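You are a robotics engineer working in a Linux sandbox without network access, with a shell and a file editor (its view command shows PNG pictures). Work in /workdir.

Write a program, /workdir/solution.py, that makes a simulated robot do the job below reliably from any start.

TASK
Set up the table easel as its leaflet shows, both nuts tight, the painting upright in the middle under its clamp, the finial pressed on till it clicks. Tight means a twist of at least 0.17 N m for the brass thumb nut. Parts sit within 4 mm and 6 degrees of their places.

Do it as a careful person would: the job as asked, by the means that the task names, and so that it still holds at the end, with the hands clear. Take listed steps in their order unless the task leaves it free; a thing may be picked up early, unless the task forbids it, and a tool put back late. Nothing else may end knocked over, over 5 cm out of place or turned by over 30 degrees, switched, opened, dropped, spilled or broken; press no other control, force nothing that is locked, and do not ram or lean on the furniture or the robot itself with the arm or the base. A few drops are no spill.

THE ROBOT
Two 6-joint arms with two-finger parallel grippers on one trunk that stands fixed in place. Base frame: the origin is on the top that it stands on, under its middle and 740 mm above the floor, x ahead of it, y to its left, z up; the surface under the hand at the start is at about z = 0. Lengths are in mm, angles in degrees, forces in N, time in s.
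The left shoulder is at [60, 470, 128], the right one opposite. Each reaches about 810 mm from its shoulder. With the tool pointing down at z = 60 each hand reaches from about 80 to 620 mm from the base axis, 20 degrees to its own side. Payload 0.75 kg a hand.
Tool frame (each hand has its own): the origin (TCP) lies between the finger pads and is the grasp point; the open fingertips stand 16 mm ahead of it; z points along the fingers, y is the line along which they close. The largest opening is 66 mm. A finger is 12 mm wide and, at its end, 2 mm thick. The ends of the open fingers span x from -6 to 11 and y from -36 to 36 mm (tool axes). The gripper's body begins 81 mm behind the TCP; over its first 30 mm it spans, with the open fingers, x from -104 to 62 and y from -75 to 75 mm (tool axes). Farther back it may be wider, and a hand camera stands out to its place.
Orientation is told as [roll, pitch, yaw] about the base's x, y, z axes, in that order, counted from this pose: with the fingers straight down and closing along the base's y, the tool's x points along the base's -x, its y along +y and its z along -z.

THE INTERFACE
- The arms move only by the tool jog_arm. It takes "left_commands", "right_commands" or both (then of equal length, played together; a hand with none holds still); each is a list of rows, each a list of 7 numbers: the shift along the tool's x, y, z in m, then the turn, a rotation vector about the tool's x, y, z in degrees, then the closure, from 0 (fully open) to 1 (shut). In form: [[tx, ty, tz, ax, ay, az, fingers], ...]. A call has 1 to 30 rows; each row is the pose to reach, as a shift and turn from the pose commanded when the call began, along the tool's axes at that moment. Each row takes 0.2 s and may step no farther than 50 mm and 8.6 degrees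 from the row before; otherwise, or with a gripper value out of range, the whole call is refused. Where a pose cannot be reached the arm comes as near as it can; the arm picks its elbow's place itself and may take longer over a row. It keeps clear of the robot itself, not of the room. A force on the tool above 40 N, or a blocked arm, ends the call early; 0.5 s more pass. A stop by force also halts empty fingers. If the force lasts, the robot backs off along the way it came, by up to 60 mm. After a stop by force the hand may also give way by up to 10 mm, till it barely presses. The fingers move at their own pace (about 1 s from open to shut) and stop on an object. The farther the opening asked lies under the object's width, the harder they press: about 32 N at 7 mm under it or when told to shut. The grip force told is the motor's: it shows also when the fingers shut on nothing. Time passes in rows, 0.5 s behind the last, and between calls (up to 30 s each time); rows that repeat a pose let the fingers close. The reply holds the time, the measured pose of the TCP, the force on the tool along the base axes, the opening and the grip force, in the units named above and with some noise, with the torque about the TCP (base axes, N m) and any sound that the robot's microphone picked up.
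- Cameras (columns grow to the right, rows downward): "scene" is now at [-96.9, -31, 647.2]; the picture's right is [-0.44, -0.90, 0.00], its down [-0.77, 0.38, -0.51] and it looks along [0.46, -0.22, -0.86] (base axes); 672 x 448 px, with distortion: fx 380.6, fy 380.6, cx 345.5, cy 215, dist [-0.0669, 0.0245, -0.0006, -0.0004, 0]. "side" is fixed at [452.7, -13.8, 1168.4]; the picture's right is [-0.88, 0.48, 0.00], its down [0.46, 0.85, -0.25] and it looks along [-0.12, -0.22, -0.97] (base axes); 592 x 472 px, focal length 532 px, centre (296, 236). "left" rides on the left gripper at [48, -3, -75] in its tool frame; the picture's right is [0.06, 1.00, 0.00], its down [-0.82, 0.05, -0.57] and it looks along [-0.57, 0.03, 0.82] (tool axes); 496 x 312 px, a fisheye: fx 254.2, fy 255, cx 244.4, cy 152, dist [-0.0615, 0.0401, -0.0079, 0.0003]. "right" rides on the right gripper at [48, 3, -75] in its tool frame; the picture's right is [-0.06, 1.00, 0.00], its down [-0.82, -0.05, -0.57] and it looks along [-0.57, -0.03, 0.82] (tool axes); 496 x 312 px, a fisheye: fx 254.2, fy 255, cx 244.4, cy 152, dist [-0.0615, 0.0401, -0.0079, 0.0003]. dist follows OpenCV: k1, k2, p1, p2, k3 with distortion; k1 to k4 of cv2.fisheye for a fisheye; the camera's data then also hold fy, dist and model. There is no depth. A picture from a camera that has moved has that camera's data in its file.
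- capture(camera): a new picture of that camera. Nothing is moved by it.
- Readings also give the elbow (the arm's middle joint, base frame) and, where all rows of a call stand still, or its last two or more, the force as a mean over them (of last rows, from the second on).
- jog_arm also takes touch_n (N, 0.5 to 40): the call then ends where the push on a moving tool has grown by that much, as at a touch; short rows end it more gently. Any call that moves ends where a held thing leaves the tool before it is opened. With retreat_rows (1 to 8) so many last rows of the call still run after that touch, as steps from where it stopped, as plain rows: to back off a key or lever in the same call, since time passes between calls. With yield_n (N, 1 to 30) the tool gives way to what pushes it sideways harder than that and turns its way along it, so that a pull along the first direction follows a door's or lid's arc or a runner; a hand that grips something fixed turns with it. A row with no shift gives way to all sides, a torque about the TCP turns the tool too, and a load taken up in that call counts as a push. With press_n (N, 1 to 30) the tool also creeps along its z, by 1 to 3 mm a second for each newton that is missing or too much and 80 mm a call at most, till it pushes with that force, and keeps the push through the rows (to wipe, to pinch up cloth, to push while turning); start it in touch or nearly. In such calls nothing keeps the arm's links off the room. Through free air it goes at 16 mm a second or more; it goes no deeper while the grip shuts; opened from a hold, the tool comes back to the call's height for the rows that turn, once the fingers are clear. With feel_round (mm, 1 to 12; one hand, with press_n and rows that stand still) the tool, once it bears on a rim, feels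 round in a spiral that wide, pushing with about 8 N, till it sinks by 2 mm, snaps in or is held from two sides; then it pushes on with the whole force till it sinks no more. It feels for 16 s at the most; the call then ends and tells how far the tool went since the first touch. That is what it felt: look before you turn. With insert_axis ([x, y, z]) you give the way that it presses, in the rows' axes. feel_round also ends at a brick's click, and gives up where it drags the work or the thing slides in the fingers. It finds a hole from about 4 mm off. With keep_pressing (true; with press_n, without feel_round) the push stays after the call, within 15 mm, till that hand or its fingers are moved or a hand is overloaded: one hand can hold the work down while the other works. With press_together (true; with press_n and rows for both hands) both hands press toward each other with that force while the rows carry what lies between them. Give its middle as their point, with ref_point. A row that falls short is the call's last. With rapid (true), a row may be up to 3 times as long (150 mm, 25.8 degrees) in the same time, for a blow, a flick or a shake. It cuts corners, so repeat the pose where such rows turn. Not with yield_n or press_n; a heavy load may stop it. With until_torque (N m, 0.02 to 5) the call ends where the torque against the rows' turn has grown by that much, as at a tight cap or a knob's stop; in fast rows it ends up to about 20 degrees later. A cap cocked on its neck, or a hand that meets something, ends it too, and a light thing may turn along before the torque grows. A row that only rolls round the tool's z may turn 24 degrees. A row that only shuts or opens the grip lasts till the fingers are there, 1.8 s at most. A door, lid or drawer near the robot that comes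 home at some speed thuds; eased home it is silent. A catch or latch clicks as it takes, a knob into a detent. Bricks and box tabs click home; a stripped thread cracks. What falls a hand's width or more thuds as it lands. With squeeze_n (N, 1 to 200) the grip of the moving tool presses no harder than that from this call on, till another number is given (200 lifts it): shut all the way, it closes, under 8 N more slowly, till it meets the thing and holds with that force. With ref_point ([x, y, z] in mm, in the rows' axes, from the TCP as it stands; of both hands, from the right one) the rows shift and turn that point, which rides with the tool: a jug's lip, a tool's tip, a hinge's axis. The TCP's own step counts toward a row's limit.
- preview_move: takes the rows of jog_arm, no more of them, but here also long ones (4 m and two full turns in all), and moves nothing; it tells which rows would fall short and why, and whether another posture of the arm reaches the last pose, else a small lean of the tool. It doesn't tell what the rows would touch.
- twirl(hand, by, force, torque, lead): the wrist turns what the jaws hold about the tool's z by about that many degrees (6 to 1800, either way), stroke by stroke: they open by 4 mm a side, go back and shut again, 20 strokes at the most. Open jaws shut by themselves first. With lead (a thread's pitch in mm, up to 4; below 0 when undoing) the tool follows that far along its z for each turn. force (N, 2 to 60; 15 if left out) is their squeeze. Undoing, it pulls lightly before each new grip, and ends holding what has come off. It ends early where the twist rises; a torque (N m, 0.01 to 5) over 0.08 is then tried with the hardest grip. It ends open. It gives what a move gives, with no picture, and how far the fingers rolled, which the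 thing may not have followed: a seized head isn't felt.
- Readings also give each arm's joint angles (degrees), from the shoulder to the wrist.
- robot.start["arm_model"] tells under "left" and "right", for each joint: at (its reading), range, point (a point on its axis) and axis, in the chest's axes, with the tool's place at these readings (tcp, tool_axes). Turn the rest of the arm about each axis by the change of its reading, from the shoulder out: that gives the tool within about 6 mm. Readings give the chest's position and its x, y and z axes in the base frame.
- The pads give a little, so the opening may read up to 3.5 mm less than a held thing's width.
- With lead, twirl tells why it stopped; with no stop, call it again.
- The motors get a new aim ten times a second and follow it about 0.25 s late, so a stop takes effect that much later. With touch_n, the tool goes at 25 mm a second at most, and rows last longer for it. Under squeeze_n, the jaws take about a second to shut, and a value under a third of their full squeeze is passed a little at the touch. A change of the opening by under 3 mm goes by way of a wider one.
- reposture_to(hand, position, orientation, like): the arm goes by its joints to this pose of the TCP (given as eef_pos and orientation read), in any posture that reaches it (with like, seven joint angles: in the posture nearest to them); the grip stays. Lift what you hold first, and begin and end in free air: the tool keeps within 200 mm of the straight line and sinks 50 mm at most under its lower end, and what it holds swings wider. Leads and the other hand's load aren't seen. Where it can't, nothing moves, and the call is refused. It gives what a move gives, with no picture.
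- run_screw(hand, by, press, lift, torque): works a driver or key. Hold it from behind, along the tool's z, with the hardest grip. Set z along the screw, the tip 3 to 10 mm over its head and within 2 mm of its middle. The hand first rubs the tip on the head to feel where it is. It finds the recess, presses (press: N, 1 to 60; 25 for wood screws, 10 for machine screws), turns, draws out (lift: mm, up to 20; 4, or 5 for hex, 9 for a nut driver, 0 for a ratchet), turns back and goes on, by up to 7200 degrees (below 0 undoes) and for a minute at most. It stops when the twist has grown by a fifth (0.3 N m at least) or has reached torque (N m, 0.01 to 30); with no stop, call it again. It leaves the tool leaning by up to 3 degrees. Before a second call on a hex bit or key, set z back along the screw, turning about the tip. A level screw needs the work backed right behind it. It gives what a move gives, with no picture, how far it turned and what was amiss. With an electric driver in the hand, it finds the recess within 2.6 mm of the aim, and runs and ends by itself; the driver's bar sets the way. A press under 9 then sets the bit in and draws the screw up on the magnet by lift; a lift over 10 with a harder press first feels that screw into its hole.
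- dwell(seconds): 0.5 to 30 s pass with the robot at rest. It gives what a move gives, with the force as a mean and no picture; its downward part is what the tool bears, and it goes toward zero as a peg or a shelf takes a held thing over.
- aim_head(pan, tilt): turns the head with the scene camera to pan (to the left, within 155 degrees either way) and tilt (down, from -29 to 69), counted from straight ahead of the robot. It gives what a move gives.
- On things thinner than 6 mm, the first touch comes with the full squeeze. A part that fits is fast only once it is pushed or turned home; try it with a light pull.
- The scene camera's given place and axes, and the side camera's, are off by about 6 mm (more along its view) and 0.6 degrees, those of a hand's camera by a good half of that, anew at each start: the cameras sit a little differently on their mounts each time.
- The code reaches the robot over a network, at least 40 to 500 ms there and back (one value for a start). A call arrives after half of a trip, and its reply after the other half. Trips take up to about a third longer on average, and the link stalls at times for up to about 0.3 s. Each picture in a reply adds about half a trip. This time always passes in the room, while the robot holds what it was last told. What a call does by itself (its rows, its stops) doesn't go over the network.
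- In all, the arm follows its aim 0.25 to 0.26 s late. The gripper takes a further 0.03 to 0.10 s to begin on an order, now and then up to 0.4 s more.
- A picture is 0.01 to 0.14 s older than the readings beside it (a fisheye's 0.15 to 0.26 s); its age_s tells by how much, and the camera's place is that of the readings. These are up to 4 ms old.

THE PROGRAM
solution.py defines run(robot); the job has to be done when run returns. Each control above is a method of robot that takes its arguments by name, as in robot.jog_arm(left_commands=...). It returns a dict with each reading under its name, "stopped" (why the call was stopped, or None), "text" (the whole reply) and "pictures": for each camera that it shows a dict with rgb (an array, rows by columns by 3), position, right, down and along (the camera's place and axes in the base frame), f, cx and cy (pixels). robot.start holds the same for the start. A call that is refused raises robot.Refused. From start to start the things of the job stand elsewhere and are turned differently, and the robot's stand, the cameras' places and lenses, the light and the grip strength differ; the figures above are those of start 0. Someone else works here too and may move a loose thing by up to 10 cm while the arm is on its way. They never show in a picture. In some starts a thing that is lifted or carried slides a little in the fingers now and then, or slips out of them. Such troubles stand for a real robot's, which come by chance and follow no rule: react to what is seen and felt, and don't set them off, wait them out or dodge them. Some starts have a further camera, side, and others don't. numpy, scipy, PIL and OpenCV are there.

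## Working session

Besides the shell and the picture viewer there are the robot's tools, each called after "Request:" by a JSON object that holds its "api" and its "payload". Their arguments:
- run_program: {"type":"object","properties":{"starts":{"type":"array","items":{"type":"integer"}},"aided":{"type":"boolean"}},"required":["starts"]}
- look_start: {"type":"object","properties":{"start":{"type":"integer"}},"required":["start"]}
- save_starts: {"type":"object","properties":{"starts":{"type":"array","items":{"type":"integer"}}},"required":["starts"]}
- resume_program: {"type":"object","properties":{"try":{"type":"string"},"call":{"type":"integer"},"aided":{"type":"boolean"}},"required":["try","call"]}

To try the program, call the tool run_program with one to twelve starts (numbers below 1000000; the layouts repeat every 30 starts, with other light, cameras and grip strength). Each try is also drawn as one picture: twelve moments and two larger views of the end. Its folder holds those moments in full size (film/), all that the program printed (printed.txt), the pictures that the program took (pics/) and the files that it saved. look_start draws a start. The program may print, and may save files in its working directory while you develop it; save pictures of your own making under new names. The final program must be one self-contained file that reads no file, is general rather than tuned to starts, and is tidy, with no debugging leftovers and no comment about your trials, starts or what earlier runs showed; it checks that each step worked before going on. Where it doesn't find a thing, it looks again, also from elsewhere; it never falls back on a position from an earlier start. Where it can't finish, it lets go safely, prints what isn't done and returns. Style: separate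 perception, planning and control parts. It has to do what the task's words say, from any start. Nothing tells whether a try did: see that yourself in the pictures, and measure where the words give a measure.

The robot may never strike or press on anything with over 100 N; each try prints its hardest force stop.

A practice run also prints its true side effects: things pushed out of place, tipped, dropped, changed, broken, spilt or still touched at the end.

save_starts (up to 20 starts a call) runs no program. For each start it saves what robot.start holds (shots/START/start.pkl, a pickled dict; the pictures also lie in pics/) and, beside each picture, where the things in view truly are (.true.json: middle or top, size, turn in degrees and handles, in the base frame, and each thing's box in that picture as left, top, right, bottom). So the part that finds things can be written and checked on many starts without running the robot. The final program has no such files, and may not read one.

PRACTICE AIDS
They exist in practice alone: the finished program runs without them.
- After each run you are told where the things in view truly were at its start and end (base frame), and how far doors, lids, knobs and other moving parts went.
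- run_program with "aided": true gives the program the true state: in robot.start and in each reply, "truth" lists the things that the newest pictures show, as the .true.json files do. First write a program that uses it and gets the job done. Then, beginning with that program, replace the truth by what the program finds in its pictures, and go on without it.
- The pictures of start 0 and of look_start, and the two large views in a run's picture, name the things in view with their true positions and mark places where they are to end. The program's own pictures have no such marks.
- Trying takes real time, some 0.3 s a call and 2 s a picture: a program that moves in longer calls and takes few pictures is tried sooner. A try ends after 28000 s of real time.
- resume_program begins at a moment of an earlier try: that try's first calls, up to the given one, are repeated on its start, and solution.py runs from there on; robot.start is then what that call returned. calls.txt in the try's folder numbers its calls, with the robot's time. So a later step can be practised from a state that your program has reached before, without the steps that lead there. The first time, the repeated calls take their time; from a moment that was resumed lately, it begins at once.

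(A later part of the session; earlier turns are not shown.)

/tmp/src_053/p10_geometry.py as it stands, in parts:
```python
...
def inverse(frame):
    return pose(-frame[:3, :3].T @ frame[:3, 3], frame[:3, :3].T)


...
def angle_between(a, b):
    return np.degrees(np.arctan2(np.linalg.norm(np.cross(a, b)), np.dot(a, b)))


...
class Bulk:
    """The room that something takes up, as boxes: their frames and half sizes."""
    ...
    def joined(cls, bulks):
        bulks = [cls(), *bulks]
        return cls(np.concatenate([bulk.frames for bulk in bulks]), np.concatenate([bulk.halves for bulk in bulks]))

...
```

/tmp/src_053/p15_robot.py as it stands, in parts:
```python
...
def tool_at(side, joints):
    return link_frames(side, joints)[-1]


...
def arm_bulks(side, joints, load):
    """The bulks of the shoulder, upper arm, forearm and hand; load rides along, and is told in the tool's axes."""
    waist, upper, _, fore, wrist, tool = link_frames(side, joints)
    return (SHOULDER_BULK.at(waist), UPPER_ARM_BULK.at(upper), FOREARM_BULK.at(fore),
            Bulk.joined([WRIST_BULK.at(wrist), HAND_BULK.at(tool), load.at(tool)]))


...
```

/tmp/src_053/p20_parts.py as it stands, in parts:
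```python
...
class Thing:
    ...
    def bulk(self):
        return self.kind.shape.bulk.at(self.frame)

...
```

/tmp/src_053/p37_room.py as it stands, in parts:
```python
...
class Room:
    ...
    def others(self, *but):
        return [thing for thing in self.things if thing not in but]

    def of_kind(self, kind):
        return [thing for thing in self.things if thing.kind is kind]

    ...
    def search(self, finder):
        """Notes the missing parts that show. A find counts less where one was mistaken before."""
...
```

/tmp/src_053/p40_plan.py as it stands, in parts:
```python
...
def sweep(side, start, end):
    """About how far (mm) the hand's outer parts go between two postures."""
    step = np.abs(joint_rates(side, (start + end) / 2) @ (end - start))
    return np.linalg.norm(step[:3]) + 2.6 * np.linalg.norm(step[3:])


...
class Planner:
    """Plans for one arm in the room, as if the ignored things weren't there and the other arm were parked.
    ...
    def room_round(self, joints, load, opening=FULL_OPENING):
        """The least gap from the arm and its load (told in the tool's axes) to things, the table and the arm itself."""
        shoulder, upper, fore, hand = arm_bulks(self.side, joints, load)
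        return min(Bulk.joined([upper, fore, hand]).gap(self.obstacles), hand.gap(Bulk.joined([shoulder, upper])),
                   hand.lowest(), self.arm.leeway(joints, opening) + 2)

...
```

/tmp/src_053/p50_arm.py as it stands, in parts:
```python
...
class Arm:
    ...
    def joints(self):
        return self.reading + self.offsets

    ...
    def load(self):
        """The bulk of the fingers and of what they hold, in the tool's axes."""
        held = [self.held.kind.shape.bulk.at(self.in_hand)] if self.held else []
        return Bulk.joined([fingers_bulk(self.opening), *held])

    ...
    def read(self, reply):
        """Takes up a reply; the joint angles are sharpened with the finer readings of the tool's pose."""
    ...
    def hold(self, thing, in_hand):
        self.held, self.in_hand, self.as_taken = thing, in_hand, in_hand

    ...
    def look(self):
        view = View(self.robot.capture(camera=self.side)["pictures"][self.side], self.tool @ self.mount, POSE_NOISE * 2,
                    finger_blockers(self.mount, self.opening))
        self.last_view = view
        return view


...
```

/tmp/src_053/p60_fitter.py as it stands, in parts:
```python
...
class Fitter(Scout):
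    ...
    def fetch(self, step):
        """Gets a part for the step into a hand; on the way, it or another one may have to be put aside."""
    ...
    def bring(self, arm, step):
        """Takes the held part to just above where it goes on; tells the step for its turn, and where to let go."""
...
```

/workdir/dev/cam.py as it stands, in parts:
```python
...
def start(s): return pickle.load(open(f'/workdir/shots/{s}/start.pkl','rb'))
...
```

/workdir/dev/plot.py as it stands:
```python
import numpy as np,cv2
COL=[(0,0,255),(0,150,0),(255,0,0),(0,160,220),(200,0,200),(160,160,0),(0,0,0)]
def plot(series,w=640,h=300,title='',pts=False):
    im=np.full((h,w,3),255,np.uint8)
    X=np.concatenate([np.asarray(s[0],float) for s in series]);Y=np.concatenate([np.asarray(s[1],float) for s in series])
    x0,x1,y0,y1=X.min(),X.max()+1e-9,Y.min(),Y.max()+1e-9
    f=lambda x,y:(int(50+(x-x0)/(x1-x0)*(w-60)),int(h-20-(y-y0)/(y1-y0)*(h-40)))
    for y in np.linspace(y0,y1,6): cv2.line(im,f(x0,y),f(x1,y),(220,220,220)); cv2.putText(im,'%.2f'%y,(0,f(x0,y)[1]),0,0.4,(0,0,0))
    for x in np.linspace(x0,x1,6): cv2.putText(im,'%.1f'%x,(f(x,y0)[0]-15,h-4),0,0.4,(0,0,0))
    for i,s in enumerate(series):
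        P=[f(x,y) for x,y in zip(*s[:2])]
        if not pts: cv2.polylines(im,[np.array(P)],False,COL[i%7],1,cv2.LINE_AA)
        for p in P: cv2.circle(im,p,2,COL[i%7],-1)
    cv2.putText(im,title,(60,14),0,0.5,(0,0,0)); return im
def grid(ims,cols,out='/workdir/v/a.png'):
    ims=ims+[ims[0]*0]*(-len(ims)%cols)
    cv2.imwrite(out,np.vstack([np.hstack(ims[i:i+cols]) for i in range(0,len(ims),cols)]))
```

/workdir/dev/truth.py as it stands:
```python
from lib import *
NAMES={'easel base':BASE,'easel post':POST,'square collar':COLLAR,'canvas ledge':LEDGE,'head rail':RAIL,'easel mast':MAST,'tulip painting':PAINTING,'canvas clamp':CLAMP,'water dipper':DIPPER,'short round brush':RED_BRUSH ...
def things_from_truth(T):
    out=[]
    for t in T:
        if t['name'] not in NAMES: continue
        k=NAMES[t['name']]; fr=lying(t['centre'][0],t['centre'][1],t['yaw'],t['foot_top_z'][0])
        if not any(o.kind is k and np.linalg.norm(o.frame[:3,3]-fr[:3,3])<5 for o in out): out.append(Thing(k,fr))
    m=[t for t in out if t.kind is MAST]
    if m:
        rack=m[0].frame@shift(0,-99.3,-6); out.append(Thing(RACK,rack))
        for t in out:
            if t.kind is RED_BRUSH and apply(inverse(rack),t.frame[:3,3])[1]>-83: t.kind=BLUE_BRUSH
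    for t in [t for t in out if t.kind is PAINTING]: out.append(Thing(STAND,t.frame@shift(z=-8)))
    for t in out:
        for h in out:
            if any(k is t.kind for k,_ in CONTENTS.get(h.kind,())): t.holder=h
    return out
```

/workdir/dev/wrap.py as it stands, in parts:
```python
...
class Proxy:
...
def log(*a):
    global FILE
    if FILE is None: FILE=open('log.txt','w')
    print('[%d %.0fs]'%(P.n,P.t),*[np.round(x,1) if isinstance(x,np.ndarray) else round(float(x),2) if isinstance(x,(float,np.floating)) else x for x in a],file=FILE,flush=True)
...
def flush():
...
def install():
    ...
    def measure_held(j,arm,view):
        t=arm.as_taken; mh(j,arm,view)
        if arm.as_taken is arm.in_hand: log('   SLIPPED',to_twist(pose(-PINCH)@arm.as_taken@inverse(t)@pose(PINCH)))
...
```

```bash
cd /workdir; cat src/p50_arm.py; cat > /tmp/j437.py <<'EOF'
import sys; sys.path.insert(0,'/workdir/dev')
from lib import *
import pickle
J=pickle.load(open('/workdir/runs/053_start437/jogs.pkl','rb'))
for j in J:
    if 619<=j['n']<=628:
        T=tool_at(j['side'],j['reading']+j['offsets'])
        print(j['n'],round(j['t']),(j['reading']+j['offsets']).round(),T[:3,3].round(),j['F'][:3].round())
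EOF
python3 /tmp/j437.py
```

```text
# ----------------------------------------------------------------------------
# Control: one arm, led in joint space against its sag and friction
# ----------------------------------------------------------------------------
class Setback(Exception):
    """Something didn't go as planned; the step may be tried anew."""


class Interrupted(Setback):
    """A move was ended by the robot itself: a force, a block, or a held thing that left the fingers."""


class FellShort(Setback):
    """The hand didn't get to a pose, and has touched nothing."""


class Arm:
    """Joint angles and poses are the true ones here: the readings with the calibrated offsets added."""

    ROWS_PER_CALL = 30

    def __init__(self, robot, side):
        self.robot, self.side = robot, side
        self.offsets, self.mount, self.is_calibrated = np.zeros(6), NOMINAL_MOUNT[side], False
        self.trim, self.barred = np.zeros((2, 6)), []
        self.closure, self.heard = 0.0, ""
        self.held = self.in_hand = self.as_taken = self.width = self.last_view = None
        self.read(robot.start)
        self.lose_aim()

    @property
    def joints(self):
        return self.reading + self.offsets

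    @property
    def tool(self):
        return tool_at(self.side, self.joints)

    @property
    def load(self):
        """The bulk of the fingers and of what they hold, in the tool's axes."""
        held = [self.held.kind.shape.bulk.at(self.in_hand)] if self.held else []
        return Bulk.joined([fingers_bulk(self.opening), *held])

    @property
    def bulk(self):
        return Bulk.joined(arm_bulks(self.side, self.joints, self.load))

    @property
    def widest_opening(self):
        """How far the fingers stand apart at the most during the next move."""
        return max(self.opening, (1 - self.closure) * FULL_OPENING)

    @property
    def has_hold(self):
        """Whether the shut fingers stand as far apart as the part that they are to hold is wide."""
        return -4.5 < self.opening - self.width < 2

    @property
    def has_clicked(self):
        return "snap" in self.heard or "click" in self.heard

    def read(self, reply):
        """Takes up a reply; the joint angles are sharpened with the finer readings of the tool's pose."""
        self.reply = reply
        self.heard += " ".join(line for line in reply["text"].splitlines() if line.startswith("heard"))
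        angles = np.delete(reply[self.side + "_joint angles"], 2) * JOINT_SIGNS[self.side]
        rotation = Rotation.from_euler("xyz", reply[self.side + "_orientation"], degrees=True).as_matrix()
        told = pose(reply[self.side + "_eef_pos"], rotation @ POINTING_DOWN[:3, :3])
        rates = joint_rates(self.side, angles)
        miss = difference(told, tool_at(self.side, angles))
        self.reading = angles + np.linalg.solve(rates.T @ rates + 1.5 * np.eye(6), rates.T @ miss)
        self.opening, self.force = float(reply[self.side + "_opening"]), np.array(reply[self.side + "_force"])
        self.twist = -np.dot(reply[self.side + "_wrist_torque"], told[:3, 2])
        if self.held:
            self.held.frame = self.tool @ self.in_hand

    def hold(self, thing, in_hand):
        self.held, self.in_hand, self.as_taken = thing, in_hand, in_hand

    def lose_aim(self):
        """Notes that the pose which the robot counts as commanded is known only roughly."""
        self.aim, self.knows_aim = tool_at(self.side, self.reading), False

    def regain_aim(self):
        """In free air, tells the robot anew to stand where it stands."""
        if not self.knows_aim:
            aim = self.aim_for(self.joints, np.zeros(6))
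            angles = Rotation.from_matrix(aim[:3, :3] @ POINTING_DOWN[:3, :3].T).as_euler("xyz", degrees=True)
            like = np.insert(self.reading * JOINT_SIGNS[self.side], 2, 0)
            with contextlib.suppress(self.robot.Refused):
                self.read(self.robot.reposture_to(hand=self.side, position=aim[:3, 3].tolist(),
                                                  orientation=angles.tolist(), like=like.tolist()))
                self.aim, self.knows_aim = aim, True

    def commands(self, aims):
        twists = [to_twist(inverse(self.aim) @ aim) for aim in aims]
        return {self.side + "_commands": [[*map(float, twist[:3] / 1000), *map(float, twist[3:]), self.closure]
                                          for twist in twists]}

    def leeway(self, joints, opening):
        """How far the hand is from the zone that the robot keeps it out of; less near poses that were barred before."""
        aim = self.aim_for(joints, np.zeros(6))
        lessons = (0.15 * np.linalg.norm(difference(aim, other) * (1, 1, 1, 2, 2, 2)) - gap - 4
                   for other, gap in self.barred)
        return guard_gap(self.side, aim, opening) + min([0, *lessons])

    def note_barred(self, reply, aims):
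        """Takes up the first of some poses that the robot keeps the hand from, as its reply tells."""
        row = re.search(r"row (\d+): the arm would meet", reply["text"])
        if row:
            aim = aims[min(int(row[1]), len(aims)) - 1]
            self.barred.append((aim, min(guard_gap(self.side, aim, self.opening), 15)))

    def may_reach(self, start, end):
        """Whether the robot would let the tool go along a straight line nearby."""
        path = [joints_for(self.side, blend(start, end, share)) for share in np.linspace(0, 1, 16)]
        if any(joints is None for joints in path):
            return False
        aims = [self.aim_for(joints, np.zeros(6)) for joints in path]
        reply = self.robot.preview_move(**self.commands(aims))
        self.note_barred(reply, aims)
        return "fall short" not in reply["text"]

    def jog(self, aims, **options):
        """Plays poses as the robot reckons them."""
        for first in range(0, len(aims), self.ROWS_PER_CALL):
            part = aims[first:first + self.ROWS_PER_CALL]
            self.read(self.robot.jog_arm(**self.commands(part), **options))
            self.note_barred(self.reply, part)
            self.aim = part[-1]
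            if self.reply["stopped"]:
                self.lose_aim()
                raise Interrupted(self.reply["stopped"])
            if "out of reach" in self.reply["text"]:
                self.aim, self.knows_aim = self.aim_for(self.joints, np.zeros(6)), False

    def aim_for(self, joints, heading):
        sag, friction = sag_and_friction(self.side, joints)
        trim = self.trim[0] * (1 - heading) / 2 + self.trim[1] * (1 + heading) / 2
        return tool_at(self.side, joints - self.offsets - sag + friction * heading + trim)

    def follow(self, path, is_free=True):
        """Leads the joints through the path, a row for each; in free air it learns from where they end."""
        heading, aims = np.zeros(6), []
        for before, joints in zip([self.joints, *path], path):
            heading = np.clip(heading + (joints - before) / 0.12, -1, 1)
            aims.append(self.aim_for(joints, heading))
        aims.append(self.aim_for(path[-1], 0.4 * heading))
        self.jog(within_row_limits(self.aim, aims))
        if is_free and self.knows_aim:
            miss = np.clip(path[-1] - self.joints, -0.5, 0.5)
            self.trim = np.clip(self.trim + 0.5 * miss * np.maximum([-heading, heading], 0.3), -1.2, 1.2)

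    def move(self, *tools, pace=12.0, is_free=True):
        """Goes through the poses on straight lines, by pace mm a row."""
        path = []
        for start, end in zip([self.tool, *tools], tools):
            step = difference(end, start)
            count = int(max(np.linalg.norm(step[:3]), 4 * np.linalg.norm(step[3:])) / pace) + 1
            path += [joints_for(self.side, blend(start, end, (i + 1) / count)) for i in range(count)]
        if any(joints is None for joints in path):
            raise Setback("a move leads out of reach")
        self.follow(path, is_free)

    def travel(self, route, room_round=lambda joints: np.inf):
        """Goes through postures, starting and ending gently, and slowly where there is little room round the arm."""
        marks = np.r_[0, np.cumsum([sweep(self.side, a, b) + 1e-3 for a, b in zip(route, route[1:])])]

        def posture_at(station):
            return np.array([np.interp(station, marks, joint) for joint in np.transpose(route)])

        station, path = 0.0, []
        while station < marks[-1]:
            gap = min(room_round(posture_at(station + ahead)) for ahead in (0, 25))
            pace = min(np.clip(2 * gap, 8, 40), 13 + station, 7 + (marks[-1] - station) / 2.2, marks[-1] / 2 + 0.1)
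            station = min(station + pace, marks[marks > station][0])
            path.append(posture_at(station))
        self.follow(path)

    def miss(self, frame, in_hand=np.eye(4)):
        """By how much something that rides in the hand is off a frame, along that frame's axes."""
        return to_twist(inverse(frame) @ self.tool @ in_hand)

    def settle(self, frame, in_hand=np.eye(4), tolerance=0.4, pace=12.0):
        """Brings something that rides in the hand to a frame, closely so across that frame's z."""
        for _ in range(6):
            self.move(frame @ inverse(in_hand), pace=pace)
            miss = self.miss(frame, in_hand)
            if np.hypot(*miss[:2]) < tolerance and abs(miss[2]) < 1 + tolerance or not self.knows_aim:
                break

    def push(self, line, height, mouth=np.eye(4), pace=1.7):
        """Moves a frame on the held part to a height on a line's z, maybe against something; tells where it got to."""
        self.move(line @ shift(z=height) @ inverse(self.in_hand @ mouth), pace=pace, is_free=False)
        return self.miss(line, self.in_hand @ mouth)

    def roll(self, angle, **options):
        """Turns the wrist alone."""
        count = int(abs(angle) / 23) + 1
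        self.jog([self.aim @ spin(Z, angle * (i + 1) / count) for i in range(count)], **options)

    def set_opening(self, opening):
        """The fingers go there during the next move."""
        self.closure = float(np.clip(1 - opening / FULL_OPENING, 0, 1))

    def open_to(self, opening):
        self.set_opening(opening)
        self.jog([self.aim] * 2)

    def look(self):
        view = View(self.robot.capture(camera=self.side)["pictures"][self.side], self.tool @ self.mount, POSE_NOISE * 2,
                    finger_blockers(self.mount, self.opening))
        self.last_view = view
        return view


def within_row_limits(start, aims):
    """The poses, with others put between where a step is more than a row may take."""
    result = []
    for before, aim in zip([start, *aims], aims):
        step = difference(aim, before)
        count = int(max(np.linalg.norm(step[:3]) / 46, np.linalg.norm(step[3:]) / 8)) + 1
        result += [blend(before, aim, (i + 1) / count) for i in range(count)]
    return result
620 1002 [ 71.  -6. 135. -18.  88. -22.] [ 166. -348.   90.] [-1. -0.  1.]
621 1003 [ 71.  -5. 135. -18.  86. -22.] [ 167. -348.   84.] [ 0. -2.  0.]
622 1005 [ 71.  -5. 135. -18.  86. -22.] [ 167. -348.   84.] [-1.  0.  1.]
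623 1006 [ 71.  -6. 134. -18.  88. -22.] [ 168. -347.   93.] [ 0.  1. -3.]
624 1009 [ 71. -13. 127. -18. 102. -27.] [ 167. -347.  160.] [ 0. -1. -3.]
626 1020 [ 26. -19. 140.  46.  63.  73.] [ 210. -256.  124.] [2. 0. 1.]
628 1021 [ 26. -19. 140.  46.  63.  73.] [ 210. -256.  124.] [ 2.  0. -0.]
```

```bash
cd /workdir; cat > /tmp/r437.py <<'EOF'
import sys; sys.path.insert(0,'/workdir/dev')
import lib as L
from lib import *
import pickle
def load(path):
    class Up(pickle.Unpickler):
        def persistent_load(s,n): return None if n=='robot' else getattr(L,n)
    return Up(open(path,'rb')).load()
run,a,b=sys.argv[1],int(sys.argv[2]),int(sys.argv[3])
n,job=load(f'/workdir/runs/{run}/ck_14.pkl')
J={j['n']:j for j in pickle.load(open(f'/workdir/runs/{run}/jogs.pkl','rb'))}
arm=job.arms['right']; th=job.room.of_kind(BLUE_BRUSH)[0]
arm.reading=J[a-2]['reading']; arm.opening=6.7; arm.closure=1
arm.hold(th,inverse(arm.tool)@th.frame)
arm.reading=J[a]['reading']
pl=Planner(arm,job.room)
goal=J[b]['reading']+arm.offsets
route=pl.route(goal,1.0)
print([r.round() for r in route])
for p,q in zip(route,route[1:]):
    for s in np.linspace(0,1,9):
        j=p+s*(q-p); T=tool_at('right',j); F=T@arm.in_hand
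        bk=BRUSH_SHAPE.bulk.at(F)
        gaps=sorted((round(bk.gap(o.bulk)),o.kind.name) for o in job.room.others(th))[:2]
        sh,up,fo,ha=arm_bulks('right',j,Bulk())
        print(F[:3,3].round(),'lean',round(angle_between(F[:3,2],Z)),gaps,'self',round(bk.gap(Bulk.joined([sh,up,fo]))),'fix',round(bk.gap(job.room.fixtures)),'room',round(pl.room_round(j,arm.load,7)))
EOF
python3 /tmp/r437.py 053_start437 624 626; grep -n "picked\|SLIPPED \[-3.5" runs/048_start209/log.txt | tail -3; python3 dev/dx.py 2 0.7 053_start437:618 048_start209:628
```

```text
[array([ 71., -13., 127., -18., 102., -27.]), array([ 70., -11., 133., -24., 123.,  -9.]), array([ 11., -12., 122.,  39.,  82.,  76.]), array([ 26., -19., 140.,  46.,  63.,  73.])]
[ 167. -356.   83.] lean 0 [(56, 'rack'), (60, 'base')] self 60 fix 60 room 25
[ 166. -371.   87.] lean 4 [(59, 'rack'), (60, 'base')] self 60 fix 60 room 27
[ 166. -386.   92.] lean 7 [(60, 'base'), (60, 'clamp')] self 60 fix 53 room 28
[ 165. -400.   97.] lean 11 [(60, 'base'), (60, 'clamp')] self 60 fix 45 room 30
[ 165. -413.  104.] lean 15 [(60, 'base'), (60, 'clamp')] self 57 fix 43 room 32
[ 164. -426.  112.] lean 19 [(60, 'base'), (60, 'clamp')] self 52 fix 47 room 34
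[ 163. -438.  120.] lean 23 [(60, 'base'), (60, 'clamp')] self 47 fix 51 room 35
[ 162. -450.  129.] lean 27 [(60, 'base'), (60, 'clamp')] self 43 fix 55 room 35
[ 161. -460.  139.] lean 31 [(60, 'base'), (60, 'clamp')] self 39 fix 60 room 35
[ 161. -460.  139.] lean 31 [(60, 'base'), (60, 'clamp')] self 39 fix 60 room 35
[ 151. -447.  114.] lean 25 [(60, 'base'), (60, 'clamp')] self 34 fix 42 room 32
[ 144. -428.   94.] lean 20 [(60, 'base'), (60, 'clamp')] self 50 fix 23 room 23
[ 144. -403.   79.] lean 17 [(51, 'rack'), (60, 'base')] self 60 fix 34 room 34
[ 152. -375.   70.] lean 15 [(42, 'rack'), (60, 'base')] self 60 fix 59 room 36
[ 170. -348.   68.] lean 13 [(40, 'rack'), (60, 'base')] self 60 fix 60 room 37
[ 197. -323.   72.] lean 11 [(45, 'rack'), (60, 'base')] self 60 fix 60 room 40
[ 232. -304.   82.] lean 8 [(58, 'rack'), (60, 'base')] self 60 fix 60 room 45
[ 275. -294.   98.] lean 5 [(54, 'ledge'), (60, 'base')] self 60 fix 60 room 52
[ 275. -294.   98.] lean 5 [(54, 'ledge'), (60, 'base')] self 60 fix 60 room 52
[ 268. -286.   92.] lean 4 [(46, 'ledge'), (55, 'base')] self 60 fix 60 room 46
[ 260. -278.   86.] lean 4 [(38, 'ledge'), (46, 'base')] self 60 fix 60 room 38
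[ 252. -271.   80.] lean 3 [(31, 'ledge'), (40, 'base')] self 60 fix 60 room 31
[ 244. -265.   73.] lean 2 [(27, 'ledge'), (35, 'base')] self 60 fix 60 room 27
[ 235. -259.   67.] lean 2 [(23, 'ledge'), (38, 'painting')] self 60 fix 60 room 23
[ 227. -255.   60.] lean 1 [(30, 'ledge'), (31, 'red brush')] self 60 fix 60 room 25
[ 218. -251.   53.] lean 1 [(23, 'red brush'), (32, 'base')] self 60 fix 60 room 18
[ 209. -248.   47.] lean 0 [(18, 'red brush'), (25, 'base')] self 60 fix 60 room 12
533:[595 1191s]  picked 6.7 q [ 73.  -6. 137. -14.  88. -17.]
563:[623 1246s]  picked 6.7 q [ 70.  -6. 137. -25.  83. -29.]
567:[628 1262s]    SLIPPED [-3.5  0.1 -4.2  0.8  8.1  0.7]
```

View /workdir/v/a.png

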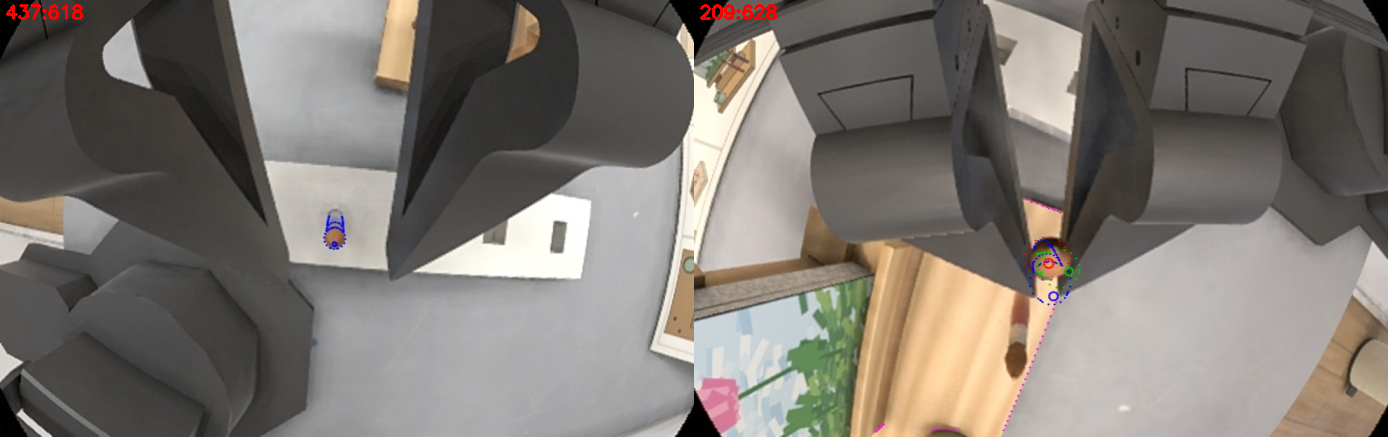

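```bash
cd /workdir; cat > /tmp/rall.py <<'EOF'
import sys,re,glob; sys.path.insert(0,'/workdir/dev')
import lib as L
from lib import *
import pickle
from multiprocessing import Pool
def load(path):
    class Up(pickle.Unpickler):
        def persistent_load(s,n): return None if n=='robot' else getattr(L,n)
    return Up(open(path,'rb')).load()
def one(args):
    run,st=args
    try:
        txt=open(run+'/log.txt').read().split('STEP %d '%st)[1]
        m=re.search(r'\[(\d+) \d+s\]  picked',txt); p=int(m[1]); rest=txt[m.end():]
        w=re.findall(r'work .*',txt[:m.start()])[-1]
        if 'relay' in w or 'left cost' in w: return
        f=re.search(r'\[(\d+) \d+s\]    fit red brush (\S+) (\[.*\])',rest); c=int(f[1])
        n,job=load(run+'/ck_%d.pkl'%st)
        J={j['n']:j for j in pickle.load(open(run+'/jogs.pkl','rb'))}
        arm=job.arms['right']; th=job.room.of_kind(STEPS[st].kind)[0]
        arm.reading=J[p]['reading']; arm.opening=6.7; arm.closure=1
        arm.hold(th,inverse(arm.tool)@th.frame)
        arm.reading=J[p+2]['reading']
        pl=Planner(arm,job.room); route=pl.route(J[c-1]['reading']+arm.offsets,1.0)
        ls=[];ws=[];fx=[];lo=[]
        for a,b in zip(route,route[1:]):
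            for s in np.linspace(0,1,9):
                T=tool_at('right',a+s*(b-a)); F=T@arm.in_hand
                ls.append(np.degrees(np.cross(F[:3,2],Z)@T[:3,1])); ws.append(sweep('right',a,b))
                bk=BRUSH_SHAPE.bulk.at(F); fx.append(bk.gap(job.room.fixtures)); lo.append(np.hypot(*(F[:2,3]-SHOULDER['right'][:2])))
        return '%s %d %s q0 %d legs %d dt %d lean mean %.0f max %.0f fix %d rad %d | %s %s'%(run[-12:].replace('_start',':'),st,re.search(r'tilt \d+',w)[0],J[p]['reading'][0],len(route)-1,J[c-1]['t']-J[p+2]['t'],np.average(ls,weights=ws),max(ls,key=abs),min(fx),min(lo),f[2],f[3].split()[-2] if f[3].split()[-1]!=']' else f[3].split()[-3])
    except Exception as e: return
with Pool(8) as P:
    for r in P.map(one,[(r,s) for r in sorted(glob.glob('runs/053_*')+glob.glob('runs/048_*')+glob.glob('runs/050_*')) for s in (13,14)]):
        if r and ('tilt 40' in r or abs(int(r.split('max ')[1].split()[0]))>9): print(r)
EOF
python3 /tmp/rall.py
```

```text
053:422 14 tilt 14 q0 26 legs 2 dt 10 lean mean 12 max 22 fix 60 rad 208 | 0.77/88 0.2
053:423 14 tilt 14 q0 30 legs 2 dt 9 lean mean 11 max 21 fix 60 rad 201 | 0.80/98 0.1
053:429 14 tilt 14 q0 39 legs 1 dt 8 lean mean 6 max 11 fix 60 rad 180 | 0.75/91 -0.2
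053:430 13 tilt 40 q0 27 legs 3 dt 7 lean mean 8 max 22 fix 29 rad 105 | 0.73/76 0.2
053:430 14 tilt 40 q0 64 legs 4 dt 10 lean mean 15 max 24 fix 60 rad 165 | 0.78/100 0.1
053:432 13 tilt 40 q0 59 legs 1 dt 2 lean mean 0 max 0 fix 60 rad 167 | 0.84/107 0.2
053:434 13 tilt 40 q0 72 legs 1 dt 3 lean mean 0 max 0 fix 60 rad 174 | 0.75/98 -0.4
053:434 14 tilt 40 q0 4 legs 1 dt 2 lean mean 0 max 0 fix 60 rad 203 | 0.84/104 0.2
053:435 14 tilt 14 q0 18 legs 2 dt 6 lean mean 7 max 12 fix 60 rad 191 | 0.84/108 -0.3
053:436 13 tilt 40 q0 72 legs 1 dt 3 lean mean 1 max 1 fix 60 rad 167 | 0.66/89 -0.7
053:436 14 tilt 40 q0 5 legs 1 dt 2 lean mean 1 max 1 fix 60 rad 198 | 0.77/95 0.3
053:437 13 tilt 40 q0 80 legs 1 dt 2 lean mean 1 max 1 fix 41 rad 129 | 0.73/95 -0.4
053:437 14 tilt 40 q0 71 legs 3 dt 10 lean mean -5 max -27 fix 23 rad 93 | 0.41/13 -7.2
053:438 13 tilt 40 q0 60 legs 1 dt 2 lean mean 0 max 0 fix 60 rad 162 | 0.87/109 -0.2
053:438 14 tilt 14 q0 33 legs 1 dt 9 lean mean 9 max 18 fix 60 rad 201 | 0.73/91 -0.2
053:440 13 tilt 40 q0 59 legs 1 dt 2 lean mean -0 max -0 fix 60 rad 166 | 0.80/103 -0.2
053:440 14 tilt 14 q0 33 legs 2 dt 9 lean mean 11 max 19 fix 60 rad 208 | 0.72/85 -0.4
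```

```bash
cd /workdir; sed -n '50,127p' src/p15_robot.py; python3 - <<'EOF'
import cv2
a=cv2.imread('/workdir/start0/pics/000_scene.png'); print(a.shape)
cv2.imwrite('/workdir/v/b.png',cv2.resize(a[130:448,330:672],None,fx=3,fy=3,interpolation=cv2.INTER_CUBIC))
EOF
```

```text
            np.arctan2(rest[0, 1], rest[0, 2])]
    return np.r_[arm, np.degrees(hand)]


def sag_and_friction(side, joints):
    """By how much each joint hangs off its aim, and how far it trails a moving aim."""
    waist, _, elbow, _, wrist, tool = link_frames(side, joints)
    levers = apply(inverse(waist), [elbow[:3, 3], wrist[:3, 3], apply(tool, -110 * Z)])[:, 0]
    load = levers @ (0.75, 0.35, 1.0) / 580
    return np.array([0, 1.15 * load, 0.35, 0, 0, 0]), np.array([0.15, 0.95 * abs(load), 0.4, 0.16, 0.22, 0.2])


def octagon(width, zs):
    strip = Bulk.of([(-width / 2, width / 2), (-0.21 * width, 0.21 * width), zs])
    return Bulk.joined(strip.at(spin(Z, yaw)) for yaw in (0, 45, 90, 135))


SHOULDER_BULK = Bulk.of([(-28, 28), (-48, 48), (-58, 26)])
UPPER_ARM_BULK = Bulk.of([(-18, 18), (-20, 20), (70, 318)], [(4, 101), (-54, 54), (264, 334)])
FOREARM_BULK = Bulk.of([(0, 200), (-45, 45), (-32, 32)], [(200, 325), (-48, 48), (-35, 35)])
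WRIST_BULK = Bulk.of([(-25, 75), (-42, 42), (-45, 45)])
PEDESTAL_BULK = Bulk.joined([octagon(194, (-128, -118)), octagon(136, (-128, -56)),
                             Bulk.of([(-190, 0), (-50, 50), (-128, -70)])])
HAND_BULK = Bulk.of([(-32, 32), (-45, 45), (-111, -78)], [(-22, 22), (-75, 75), (-111, -78)],
                    [(-40, 30), (-32, 32), (-170, -111)], [(-106, -32), (-25, 25), (-142, -88)],
                    [(-58, -32), (-34, 34), (-142, -88)], [(20, 64), (-13, 13), (-96, -67)])
FINGER_SLICES = np.array([[(-4, 10), (0, 5), (8, 17)], [(-8, 13), (0.5, 10), (-3, 8)],
                          [(-13, 16), (1.5, 16), (-16, -3)], [(-19, 20), (3, 24), (-32, -16)],
                          [(-26, 27), (4, 42), (-80, -32)]], float)
FINGER_BULKS = [Bulk.of(*(FINGER_SLICES * np.array([1, sign, 1])[:, None])) for sign in (1, -1)]
# Half of the hand as the robot guards it: centres and radii.
FINGER_BALLS = np.array([(4, 1, 10, 17), (-2, 7, -27, 31), (22, 22, -46, 16)], float)
BODY_BALLS = np.array([(0, 59, -94, 36), (-10, 0, -107, 70)], float)


def guard_gap(side, aim, opening):
    """About how far the hand, as it is commanded, is from the zone round its pedestal that it is kept out of."""
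    balls = np.r_[FINGER_BALLS + (0, opening / 2, 0, 0), BODY_BALLS]
    balls = np.r_[balls, balls * (1, -1, 1, 1)]
    centres = apply(aim, balls[:, :3])
    beside = np.linalg.norm(np.maximum(np.abs(centres[:, :2] - SHOULDER[side][:2]) - (35, 24), 0), axis=1)
    beside, over = beside - 65 + 0.44 * np.maximum(35 - centres[:, 2], 0), centres[:, 2] - 78
    outside = np.hypot(np.maximum(beside, 0), np.maximum(over, 0))
    return np.min(outside + np.minimum(np.maximum(beside, over), 0) - balls[:, 3])


def fingers_bulk(opening):
    return Bulk.joined(bulk.at(shift(y=sign * opening / 2)) for bulk, sign in zip(FINGER_BULKS, (1, -1)))


def arm_bulks(side, joints, load):
    """The bulks of the shoulder, upper arm, forearm and hand; load rides along, and is told in the tool's axes."""
    waist, upper, _, fore, wrist, tool = link_frames(side, joints)
    return (SHOULDER_BULK.at(waist), UPPER_ARM_BULK.at(upper), FOREARM_BULK.at(fore),
            Bulk.joined([WRIST_BULK.at(wrist), HAND_BULK.at(tool), load.at(tool)]))


def camera_mount(sign):
    axes = np.array([[0.06 * sign, 0.998, 0], [-0.817, 0.049 * sign, -0.575], [-0.574, 0.034 * sign, 0.818]])
    return pose((48, -3 * sign, -75), Rotation.from_matrix(axes.T).as_matrix())


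NOMINAL_MOUNT = {"right": camera_mount(-1), "left": camera_mount(1)}
FINGER_LINES = np.array([
    [[8.52, 33.35, 17.51], [-1.18, 32.96, 16.44]], [[-3.0, 33.53, 16.44], [-24.69, 39.27, -47.38]],
    [[6.24, 39.42, 18.35], [16.06, 58.2, -28.59]], [[4.78, 40.09, -26.55], [8.69, 40.96, -43.65]],
    [[10.22, 40.52, -43.8], [18.56, 42.23, -52.8]], [[17.83, 41.6, -55.02], [6.51, 41.44, -55.13]]])
OPEN_FINGERS = Wires(np.r_[FINGER_LINES, FINGER_LINES * (1, -1, 1)])
FINGER_HULLS = ([(9.5, -0.5, 18.5), (-2, -0.5, 18), (9.5, 2, 18.5), (-2, 2, 18), (22, 4, -38), (22, 17, -25),
                 (22, 24, -38), (-25, 5.5, -52), (-25, 24, -52)],
                [(21, 3.5, -37), (27, 4.5, -45), (27, 5, -56), (21, 25, -37), (27, 25, -45), (27, 25, -56),
                 (-25, 5.5, -52), (-25, 25, -52), (22, 6, -82), (-22, 6, -82), (22, 40, -82), (-22, 40, -82)])
FINGERS = [Shape([polyhedron(np.multiply(points, (1, sign, 1))) for points in FINGER_HULLS]) for sign in (1, -1)]


def finger_blockers(mount, opening):
    """The fingers as things that hide others, in the hand camera's axes."""
    return [(finger, inverse(mount) @ shift(y=sign * opening / 2)) for finger, sign in zip(FINGERS, (1, -1))]
(448, 672, 3)
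```

View /workdir/v/b.png

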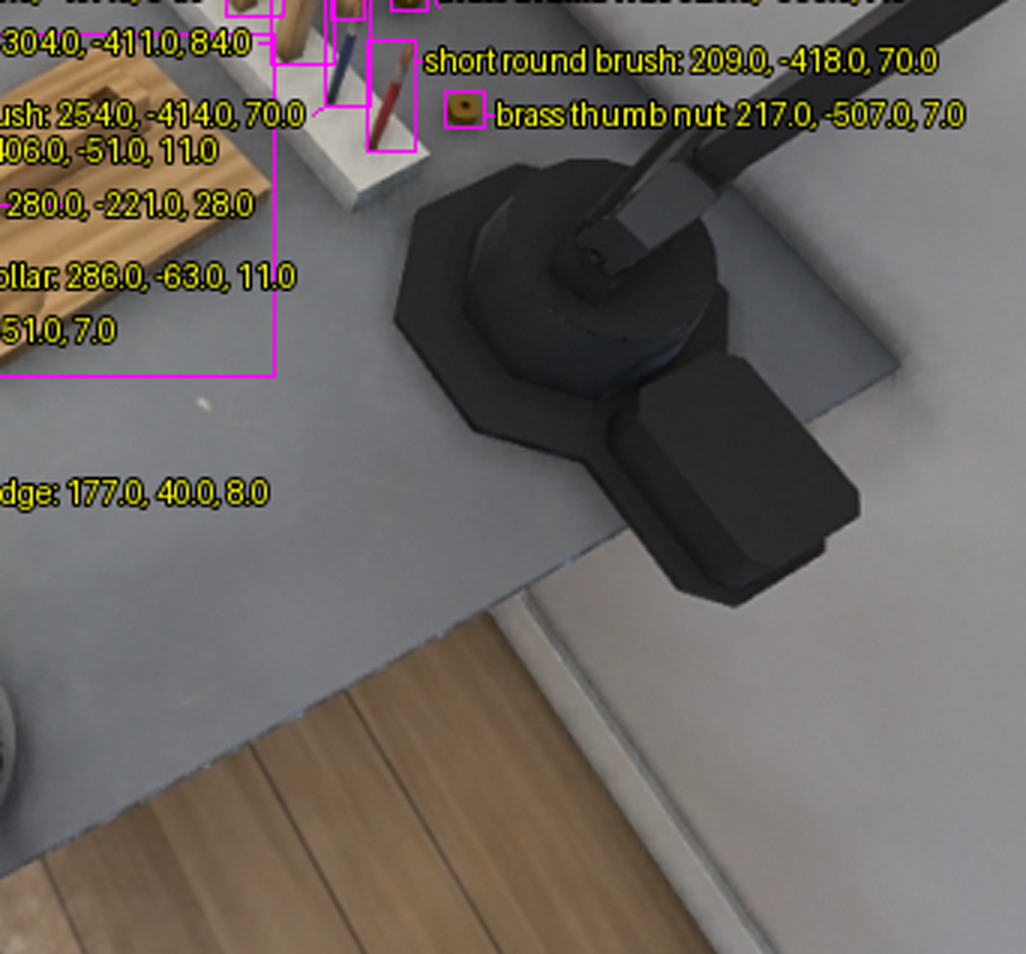

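```bash
cd /workdir; cat dev/mkm.sh; sed -n '120,160p' dev/wrap.py; cat > solution.py <<'EOF'
import sys; sys.path.insert(0,'/workdir/dev')
import wrap as W
from lib import *
def run(robot):
    W.install(); job=W.load(robot,'/workdir/runs/053_start437/ck_14.pkl')
    f0=Arm.follow
    def follow(arm,path,is_free=True):
        if not arm.held or len(path)<25: return f0(arm,path,is_free)
        for i in range(0,len(path),3):
            f0(arm,path[i:i+3],False)
            W.log('AT',arm.joints.round(),arm.held.frame[:3,3].round(),arm.force)
            try: job.measure_held(arm,arm.look())
            except Setback as e: W.log('unseen')
    Arm.follow=follow
    try:
        job.fetch(STEPS[14]); job.bring(job.arm,STEPS[14])
    except Setback as e: W.log(e)
    W.flush()
EOF
```

```text
#!/bin/bash
# mkm.sh FROM TO RUN... : dev solution resuming from the checkpoint whose arm reading matches robot.start
F=$1; T=$2; shift 2
cat > /workdir/solution.py <<EOT
import sys; sys.path.insert(0,'/workdir/dev')
import wrap as W
from lib import *
def run(robot):
    W.install(); job=W.load_matching(robot,"$*".split()); W.steps(job,job.next,job.next+$T-$F)
EOT
for r in "$@"; do echo $r $(grep "checkpoint $F\$" /workdir/runs/$r/log.txt); done
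def steps(job,a,b,only=None):
    try:
        if a<0: job.raise_arms(); job.persist(job.survey); a=0
        for i in only or range(a,b):
            st=STEPS[i]; job.persist(functools.partial(job.mount,st),functools.partial(job.recover,st))
            if st.name not in job.easel: job.persist(functools.partial(job.give_up,st)); break
        else: save(job,b)
        if b==15: job.persist(job.clear_hands)
        log('DONE',len(job.done))
        if P.truth: audit(job)
    except Exception: log(traceback.format_exc()[-900:])
    finish()
def audit(job):
    from truth import NAMES
    P.aim_head(pan=-28,tilt=58); P.capture(camera='scene'); T=P.truth
    b=next(t for t in T if t['name']=='easel base'); B=lying(*b['centre'][:2],b['yaw']); out=[]
    for st in STEPS:
        if st.name not in job.easel: continue
        want=apply(st.place,st.kind.shape.centre)
        es=[(apply(inverse(B),t['centre'])-want,t) for t in T if t['name'] in NAMES and NAMES[t['name']].shape is st.kind.shape]
        if not es: out.append(st.name+' unseen'); continue
        e,t=min(es,key=lambda e:np.linalg.norm(e[0]))
        if np.linalg.norm(e)>2 or st.kind is PAINTING: out.append('%s %s'%(st.name,e.round(1).tolist()))
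    log('AUDIT',*out)
def finish():
    pickle.dump(FITS,open('fits.pkl','wb')); pickle.dump(LOOKS,open('looks.pkl','wb')); pickle.dump(JOGS,open('jogs.pkl','wb')); flush(); print('cpu %.0f'%time.process_time())
def load_matching(robot,runs):
    import glob
    best=None
    for r in runs:
        for f in glob.glob(f'/workdir/runs/{r}/ck_*.pkl'):
            job=load(robot,f); d=sum(np.abs(np.array(a.reply[a.side+'_eef_pos'])-robot.start[a.side+'_eef_pos']).sum() for a in job.arms.values())
            if best is None or d<best[0]: best=(d,f)
    job=load(robot,best[1]); job.next=int(best[1].split('ck_')[1][:-4]); log('loaded',*best); return job
```

Request:
{"api": "resume_program", "payload": {"try": "053_start437", "call": 614}}

```text
start 437: the program ran to its end; ended at 1031 s after 30 calls; force stops 0; side effects: ez blue is still touched; picture: runs/054_start437/film.png
truly, at the start (base frame, mm): easel base middle [275.0, -161.0, 28.0], turned -93.0 degrees; easel post middle [220.0, -359.0, 84.0], turned -88.0 degrees; square collar middle [371.0, 7.0, 11.0], turned -89.0 degrees; easel post middle [275.0, -357.0, 84.0], turned -88.0 degrees; square collar middle [426.0, -54.0, 11.0], turned -59.0 degrees; canvas ledge middle [119.0, -28.0, 8.0], turned -86.0 degrees; head rail middle [283.0, 45.0, 7.0], turned -119.0 degrees; easel mast middle [330.0, -356.0, 106.0], turned -88.0 degrees; tulip painting middle [464.0, 71.0, 83.0], turned -103.0 degrees; canvas clamp middle [273.0, 155.0, 10.0], turned -66.0 degrees; water dipper middle [424.0, -369.0, 19.0], turned -117.0 degrees; short round brush middle [125.0, -362.0, 70.0], turned -88.0 degrees; short round brush middle [170.0, -361.0, 70.0], turned -88.0 degrees; brass thumb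 nut middle [286.0, -474.0, 7.0], turned 2.0 degrees; brass thumb nut middle [185.0, -431.0, 7.0], turned -31.0 degrees; wooden finial middle [347.0, -434.0, 11.0], turned -28.0 degrees
truly, at the end (base frame, mm): easel base middle [275.0, -161.0, 28.0], turned -93.0 degrees; easel post middle [310.0, -113.0, 105.0], turned -5.0 degrees; square collar middle [303.0, -112.0, 63.0], turned -94.0 degrees; easel post middle [304.0, -213.0, 105.0], turned -5.0 degrees; square collar middle [296.0, -212.0, 63.0], turned 176.0 degrees; canvas ledge middle [292.0, -162.0, 83.0], turned -93.0 degrees; head rail middle [318.0, -163.0, 162.0], turned -93.0 degrees; easel mast middle [321.0, -164.0, 177.0], turned -93.0 degrees; tulip painting middle [296.0, -163.0, 161.0], turned -93.0 degrees; canvas clamp middle [321.0, -164.0, 237.0], turned -93.0 degrees; water dipper middle [227.0, -83.0, 31.0], turned 61.0 degrees; short round brush middle [211.0, -225.0, 70.0], turned -56.0 degrees; short round brush middle [232.0, -254.0, 95.0], turned 142.0 degrees; brass thumb nut middle [323.0, -113.0, 176.0], turned -55.0 degrees; brass thumb nut middle [317.0, -213.0, 176.0], turned 39.0 degrees; wooden finial middle [339.0, -165.0, 276.0], turned -104.0 degrees
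```

```bash
cd /workdir; grep -A1 " AT \|SLIP\|unseen" runs/054_start437/log.txt | grep -v "^--" | sed 's/  */ /g; s/fit red brush//' | paste - - | cut -c1-170 | head -30
```

```text
[625 1010s] AT [ 71. -12. 130. -21. 112. -19.] [ 166. -407. 102.] [ 0. -0.1 0.8]	[626 1010s]  0.65/83 [-0. -0.1 -0.4 -0.1 -0.3 -0. ]
[627 1012s] AT [ 70. -10. 133. -24. 123. -9.] [ 163. -459. 138.] [-0.1 0.8 0.7]	[628 1012s]  0.60/77 [-0.4 -0.3 -0.4 -0.2 -0. -0. ]
[629 1015s] AT [ 59. -11. 131. -12. 115. 7.] [ 149. -437. 103.] [ 1. 0.7 -0.8]	[630 1015s]  0.67/85 [-0.3 -0.2 -0.3 -0.2 -0.1 -0. ]
[631 1017s] AT [ 48. -11. 129. -1. 108. 23.] [ 147. -406. 81.] [ 0.7 -0.5 3.9]	[632 1017s]  0.81/95 [ 1.7 1.9 -0.3 1.6 -1.8 0. ]
[633 1019s] AT [ 37. -12. 127. 11. 100. 38.] [ 159. -365. 71.] [-0.3 -0.1 -1. ]	[634 1019s]  0.47/56 [ 0.8 0.4 0.2 -0.1 -0.3 -0.1]
[635 1022s] AT [ 26. -12. 125. 23. 92. 54.] [ 191. -324. 72.] [ 0. 1.2 -0.5]	[636 1022s]  0.37/46 [ 0.8 -0.3 0.1 -0.2 -0.2 0. ]
[636 1022s] SLIPPED [ 4.6 -0.1 -0.4 -0.4 4.2 -0.2]	[637 1024s] AT [ 16. -12. 123. 34. 84. 70.] [ 245. -289. 92.] [ 0. 0.1 -1.1]
[638 1024s]  0.62/58 [ 0. 0.1 0.2 0.1 -0. -0. ]	[639 1026s] AT [ 16. -15. 129. 41. 75. 75.] [ 249. -263. 83.] [ 3.2 0. -0.3]
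[640 1026s]  0.66/61 [-0. 0.1 0.2 0.1 0. -0. ]	[641 1028s] AT [ 26. -19. 140. 46. 63. 73.] [ 204. -238. 49.] [ 2.3 0.1 -0.4]
[642 1028s]  0.64/58 [ 0.1 0.2 0.2 0.2 -0. -0. ]	
```

```bash
cd /workdir; python3 dev/dx.py 2 0.62 054_start437:630 054_start437:632 054_start437:634 054_start437:636
```

```text
(no output)
```

View /workdir/v/a.png

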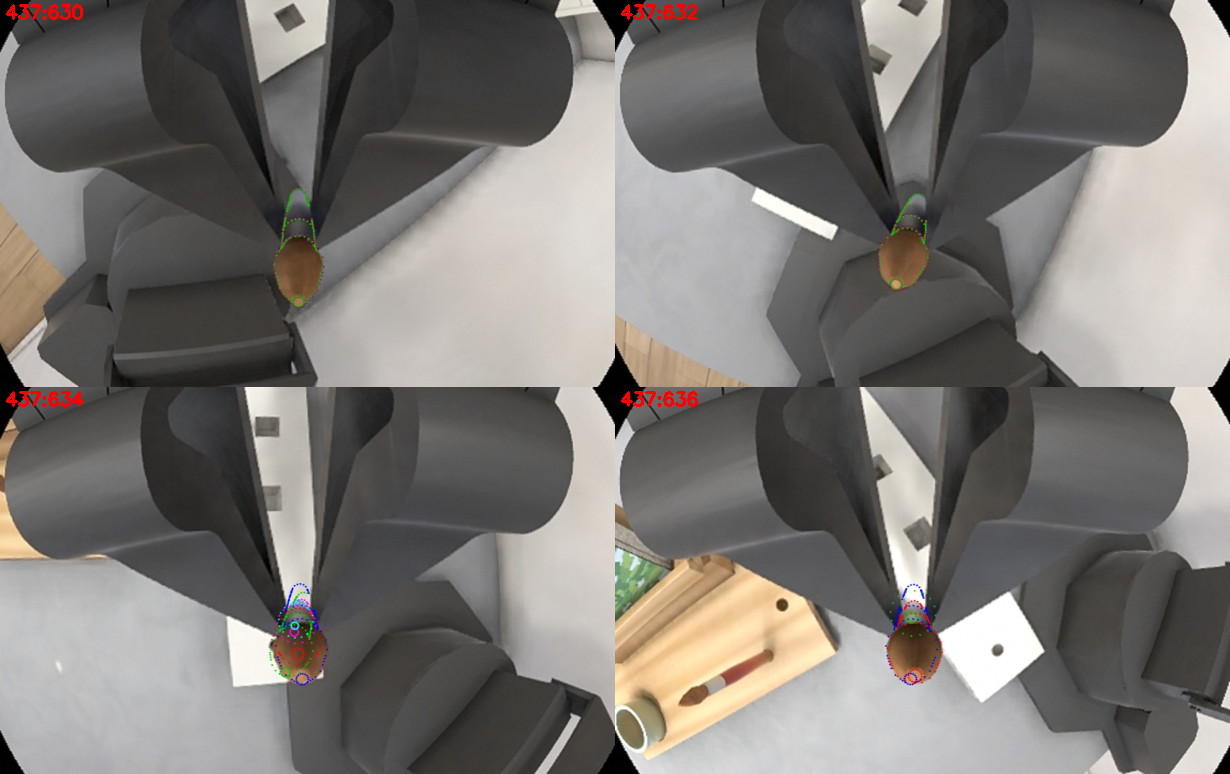

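```bash
cd /workdir; grep -n "PEDESTAL_BULK\|octagon\|FIXTURES" src/*.py dev/*.py | cut -c1-160; cat /tmp/patch1.py; cat dev/t_plan.py; nproc
```

```text
src/p15_robot.py:62:def octagon(width, zs):
src/p15_robot.py:71:PEDESTAL_BULK = Bulk.joined([octagon(194, (-128, -118)), octagon(136, (-128, -56)),
src/p37_room.py:6:FIXTURES = Bulk.joined([Bulk.of([(720, 900), (-900, 900), (0, 1200)], [(-50, 50), (-50, 50), (0, 35)],
src/p37_room.py:8:                        OTHER_KIT, *(PEDESTAL_BULK.at(pose(shoulder)) for shoulder in SHOULDER.values())])
src/p37_room.py:25:        return Bulk.joined([FIXTURES, Bulk.of([(-900, 700), (-300, self.wall_margin), (0, 1200)]).at(self.wall)])
dev/t_nut.py:9:        obs=Bulk.joined([FIXTURES]+[t.bulk for t in things if t is not nut and t.kind not in (POST,COLLAR,LEDGE,RAIL) and not(nored and t.kind is
dev/why.py:23:        things=things_from_truth(C.truth(int(sys.argv[1]))); fix=FIXTURES; base=[t for t in things if t.kind is BASE][0]; offs={s:0 for s in SIDES
import re
def sub(f,old,new):
    p=f'/workdir/src/{f}'; s=open(p).read()
    assert s.count(old)==1,(f,old[:60],s.count(old))
    open(p,'w').write(s.replace(old,new))
def between(f,a,b,new):
    p=f'/workdir/src/{f}'; s=open(p).read()
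    assert s.count(a)==1,(f,a,s.count(a)); i=s.index(a); j=s.index(b,i) if b else len(s)
    open(p,'w').write(s[:i]+new+s[j:])
import sys,time; sys.path.insert(0,'/workdir/dev')
from lib import *
from truth import things_from_truth
class FA(Arm):
    def __init__(s,side,off): s.side,s.offsets,s.barred,s.held,s.reading,s.trim,s.opening,s.closure=side,off,[],None,PARKED-off,np.zeros((2,6)),66,0
rng=np.random.default_rng(int(os.environ.get('SEED',0))); N=float(os.environ.get('NOISE',0))
for s in map(int,sys.argv[1:]) if len(sys.argv)>1 else range(30):
    room=Room(); room.things=things_from_truth(C.truth(s)); base=room.of_kind(BASE)[0]; base.step=BASE_STEP; room.easel['base']=base; out=[]; t0=time.time()
    room.wall,room.wall_margin=lying(250,-598 if s%30 in (10,13,14,16,17,23,24,28) else -645,0),8
    arms={k:FA(k,N*rng.normal(size=6)*[.5,.5,.5,2.5,2.5,2.5]) for k in SIDES}
    for st in STEPS:
        seat=seat_for(st,room.easel); th=None
        for _ in range(5):
            if not [t for t in room.of_kind(st.kind) if t.step is None]: out.append('?'); break
            p=choose_work(arms,room,st)
            if p.cost==np.inf: out.append('%s:NONE'%st.kind.name[:3]); th=[t for t in room.of_kind(st.kind) if t.step is None][0]; break
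            g=p.grasp.tool; tilt=np.degrees(np.arctan2(g[2,0],-g[2,2])); th=p.thing; narrow=p.opening<min(p.grasp.width+10,66)
            if p.cost>7 and (st.kind not in (COLLAR,LEDGE) or p.cost>10) or p.side=='left' or narrow or p.spot is not None or st.kind in (PAINTING,NUT) and tilt<-14:
                if not(st.kind is CLAMP and p.cost<11): out.append('%s%s%s%s:%.1f/%d'%(th.kind.name[:3],'(L)'*(p.side=='left'),'(R)'*(p.spot is not None),'(narrow)'*narrow,p.cost,round(tilt)))
            if p.spot is None: break
            th.frame=at_rest(p.spot); th.holder=room.of_kind(RACK)[0] if p.spot[2,3]>3 else None
        if th is None: th=Thing(st.kind,seat); room.things.append(th)
        th.frame=seat; room.attach(th,st)
    print(s,' '.join(out),'%.0fs'%(time.time()-t0),flush=True)
2
```

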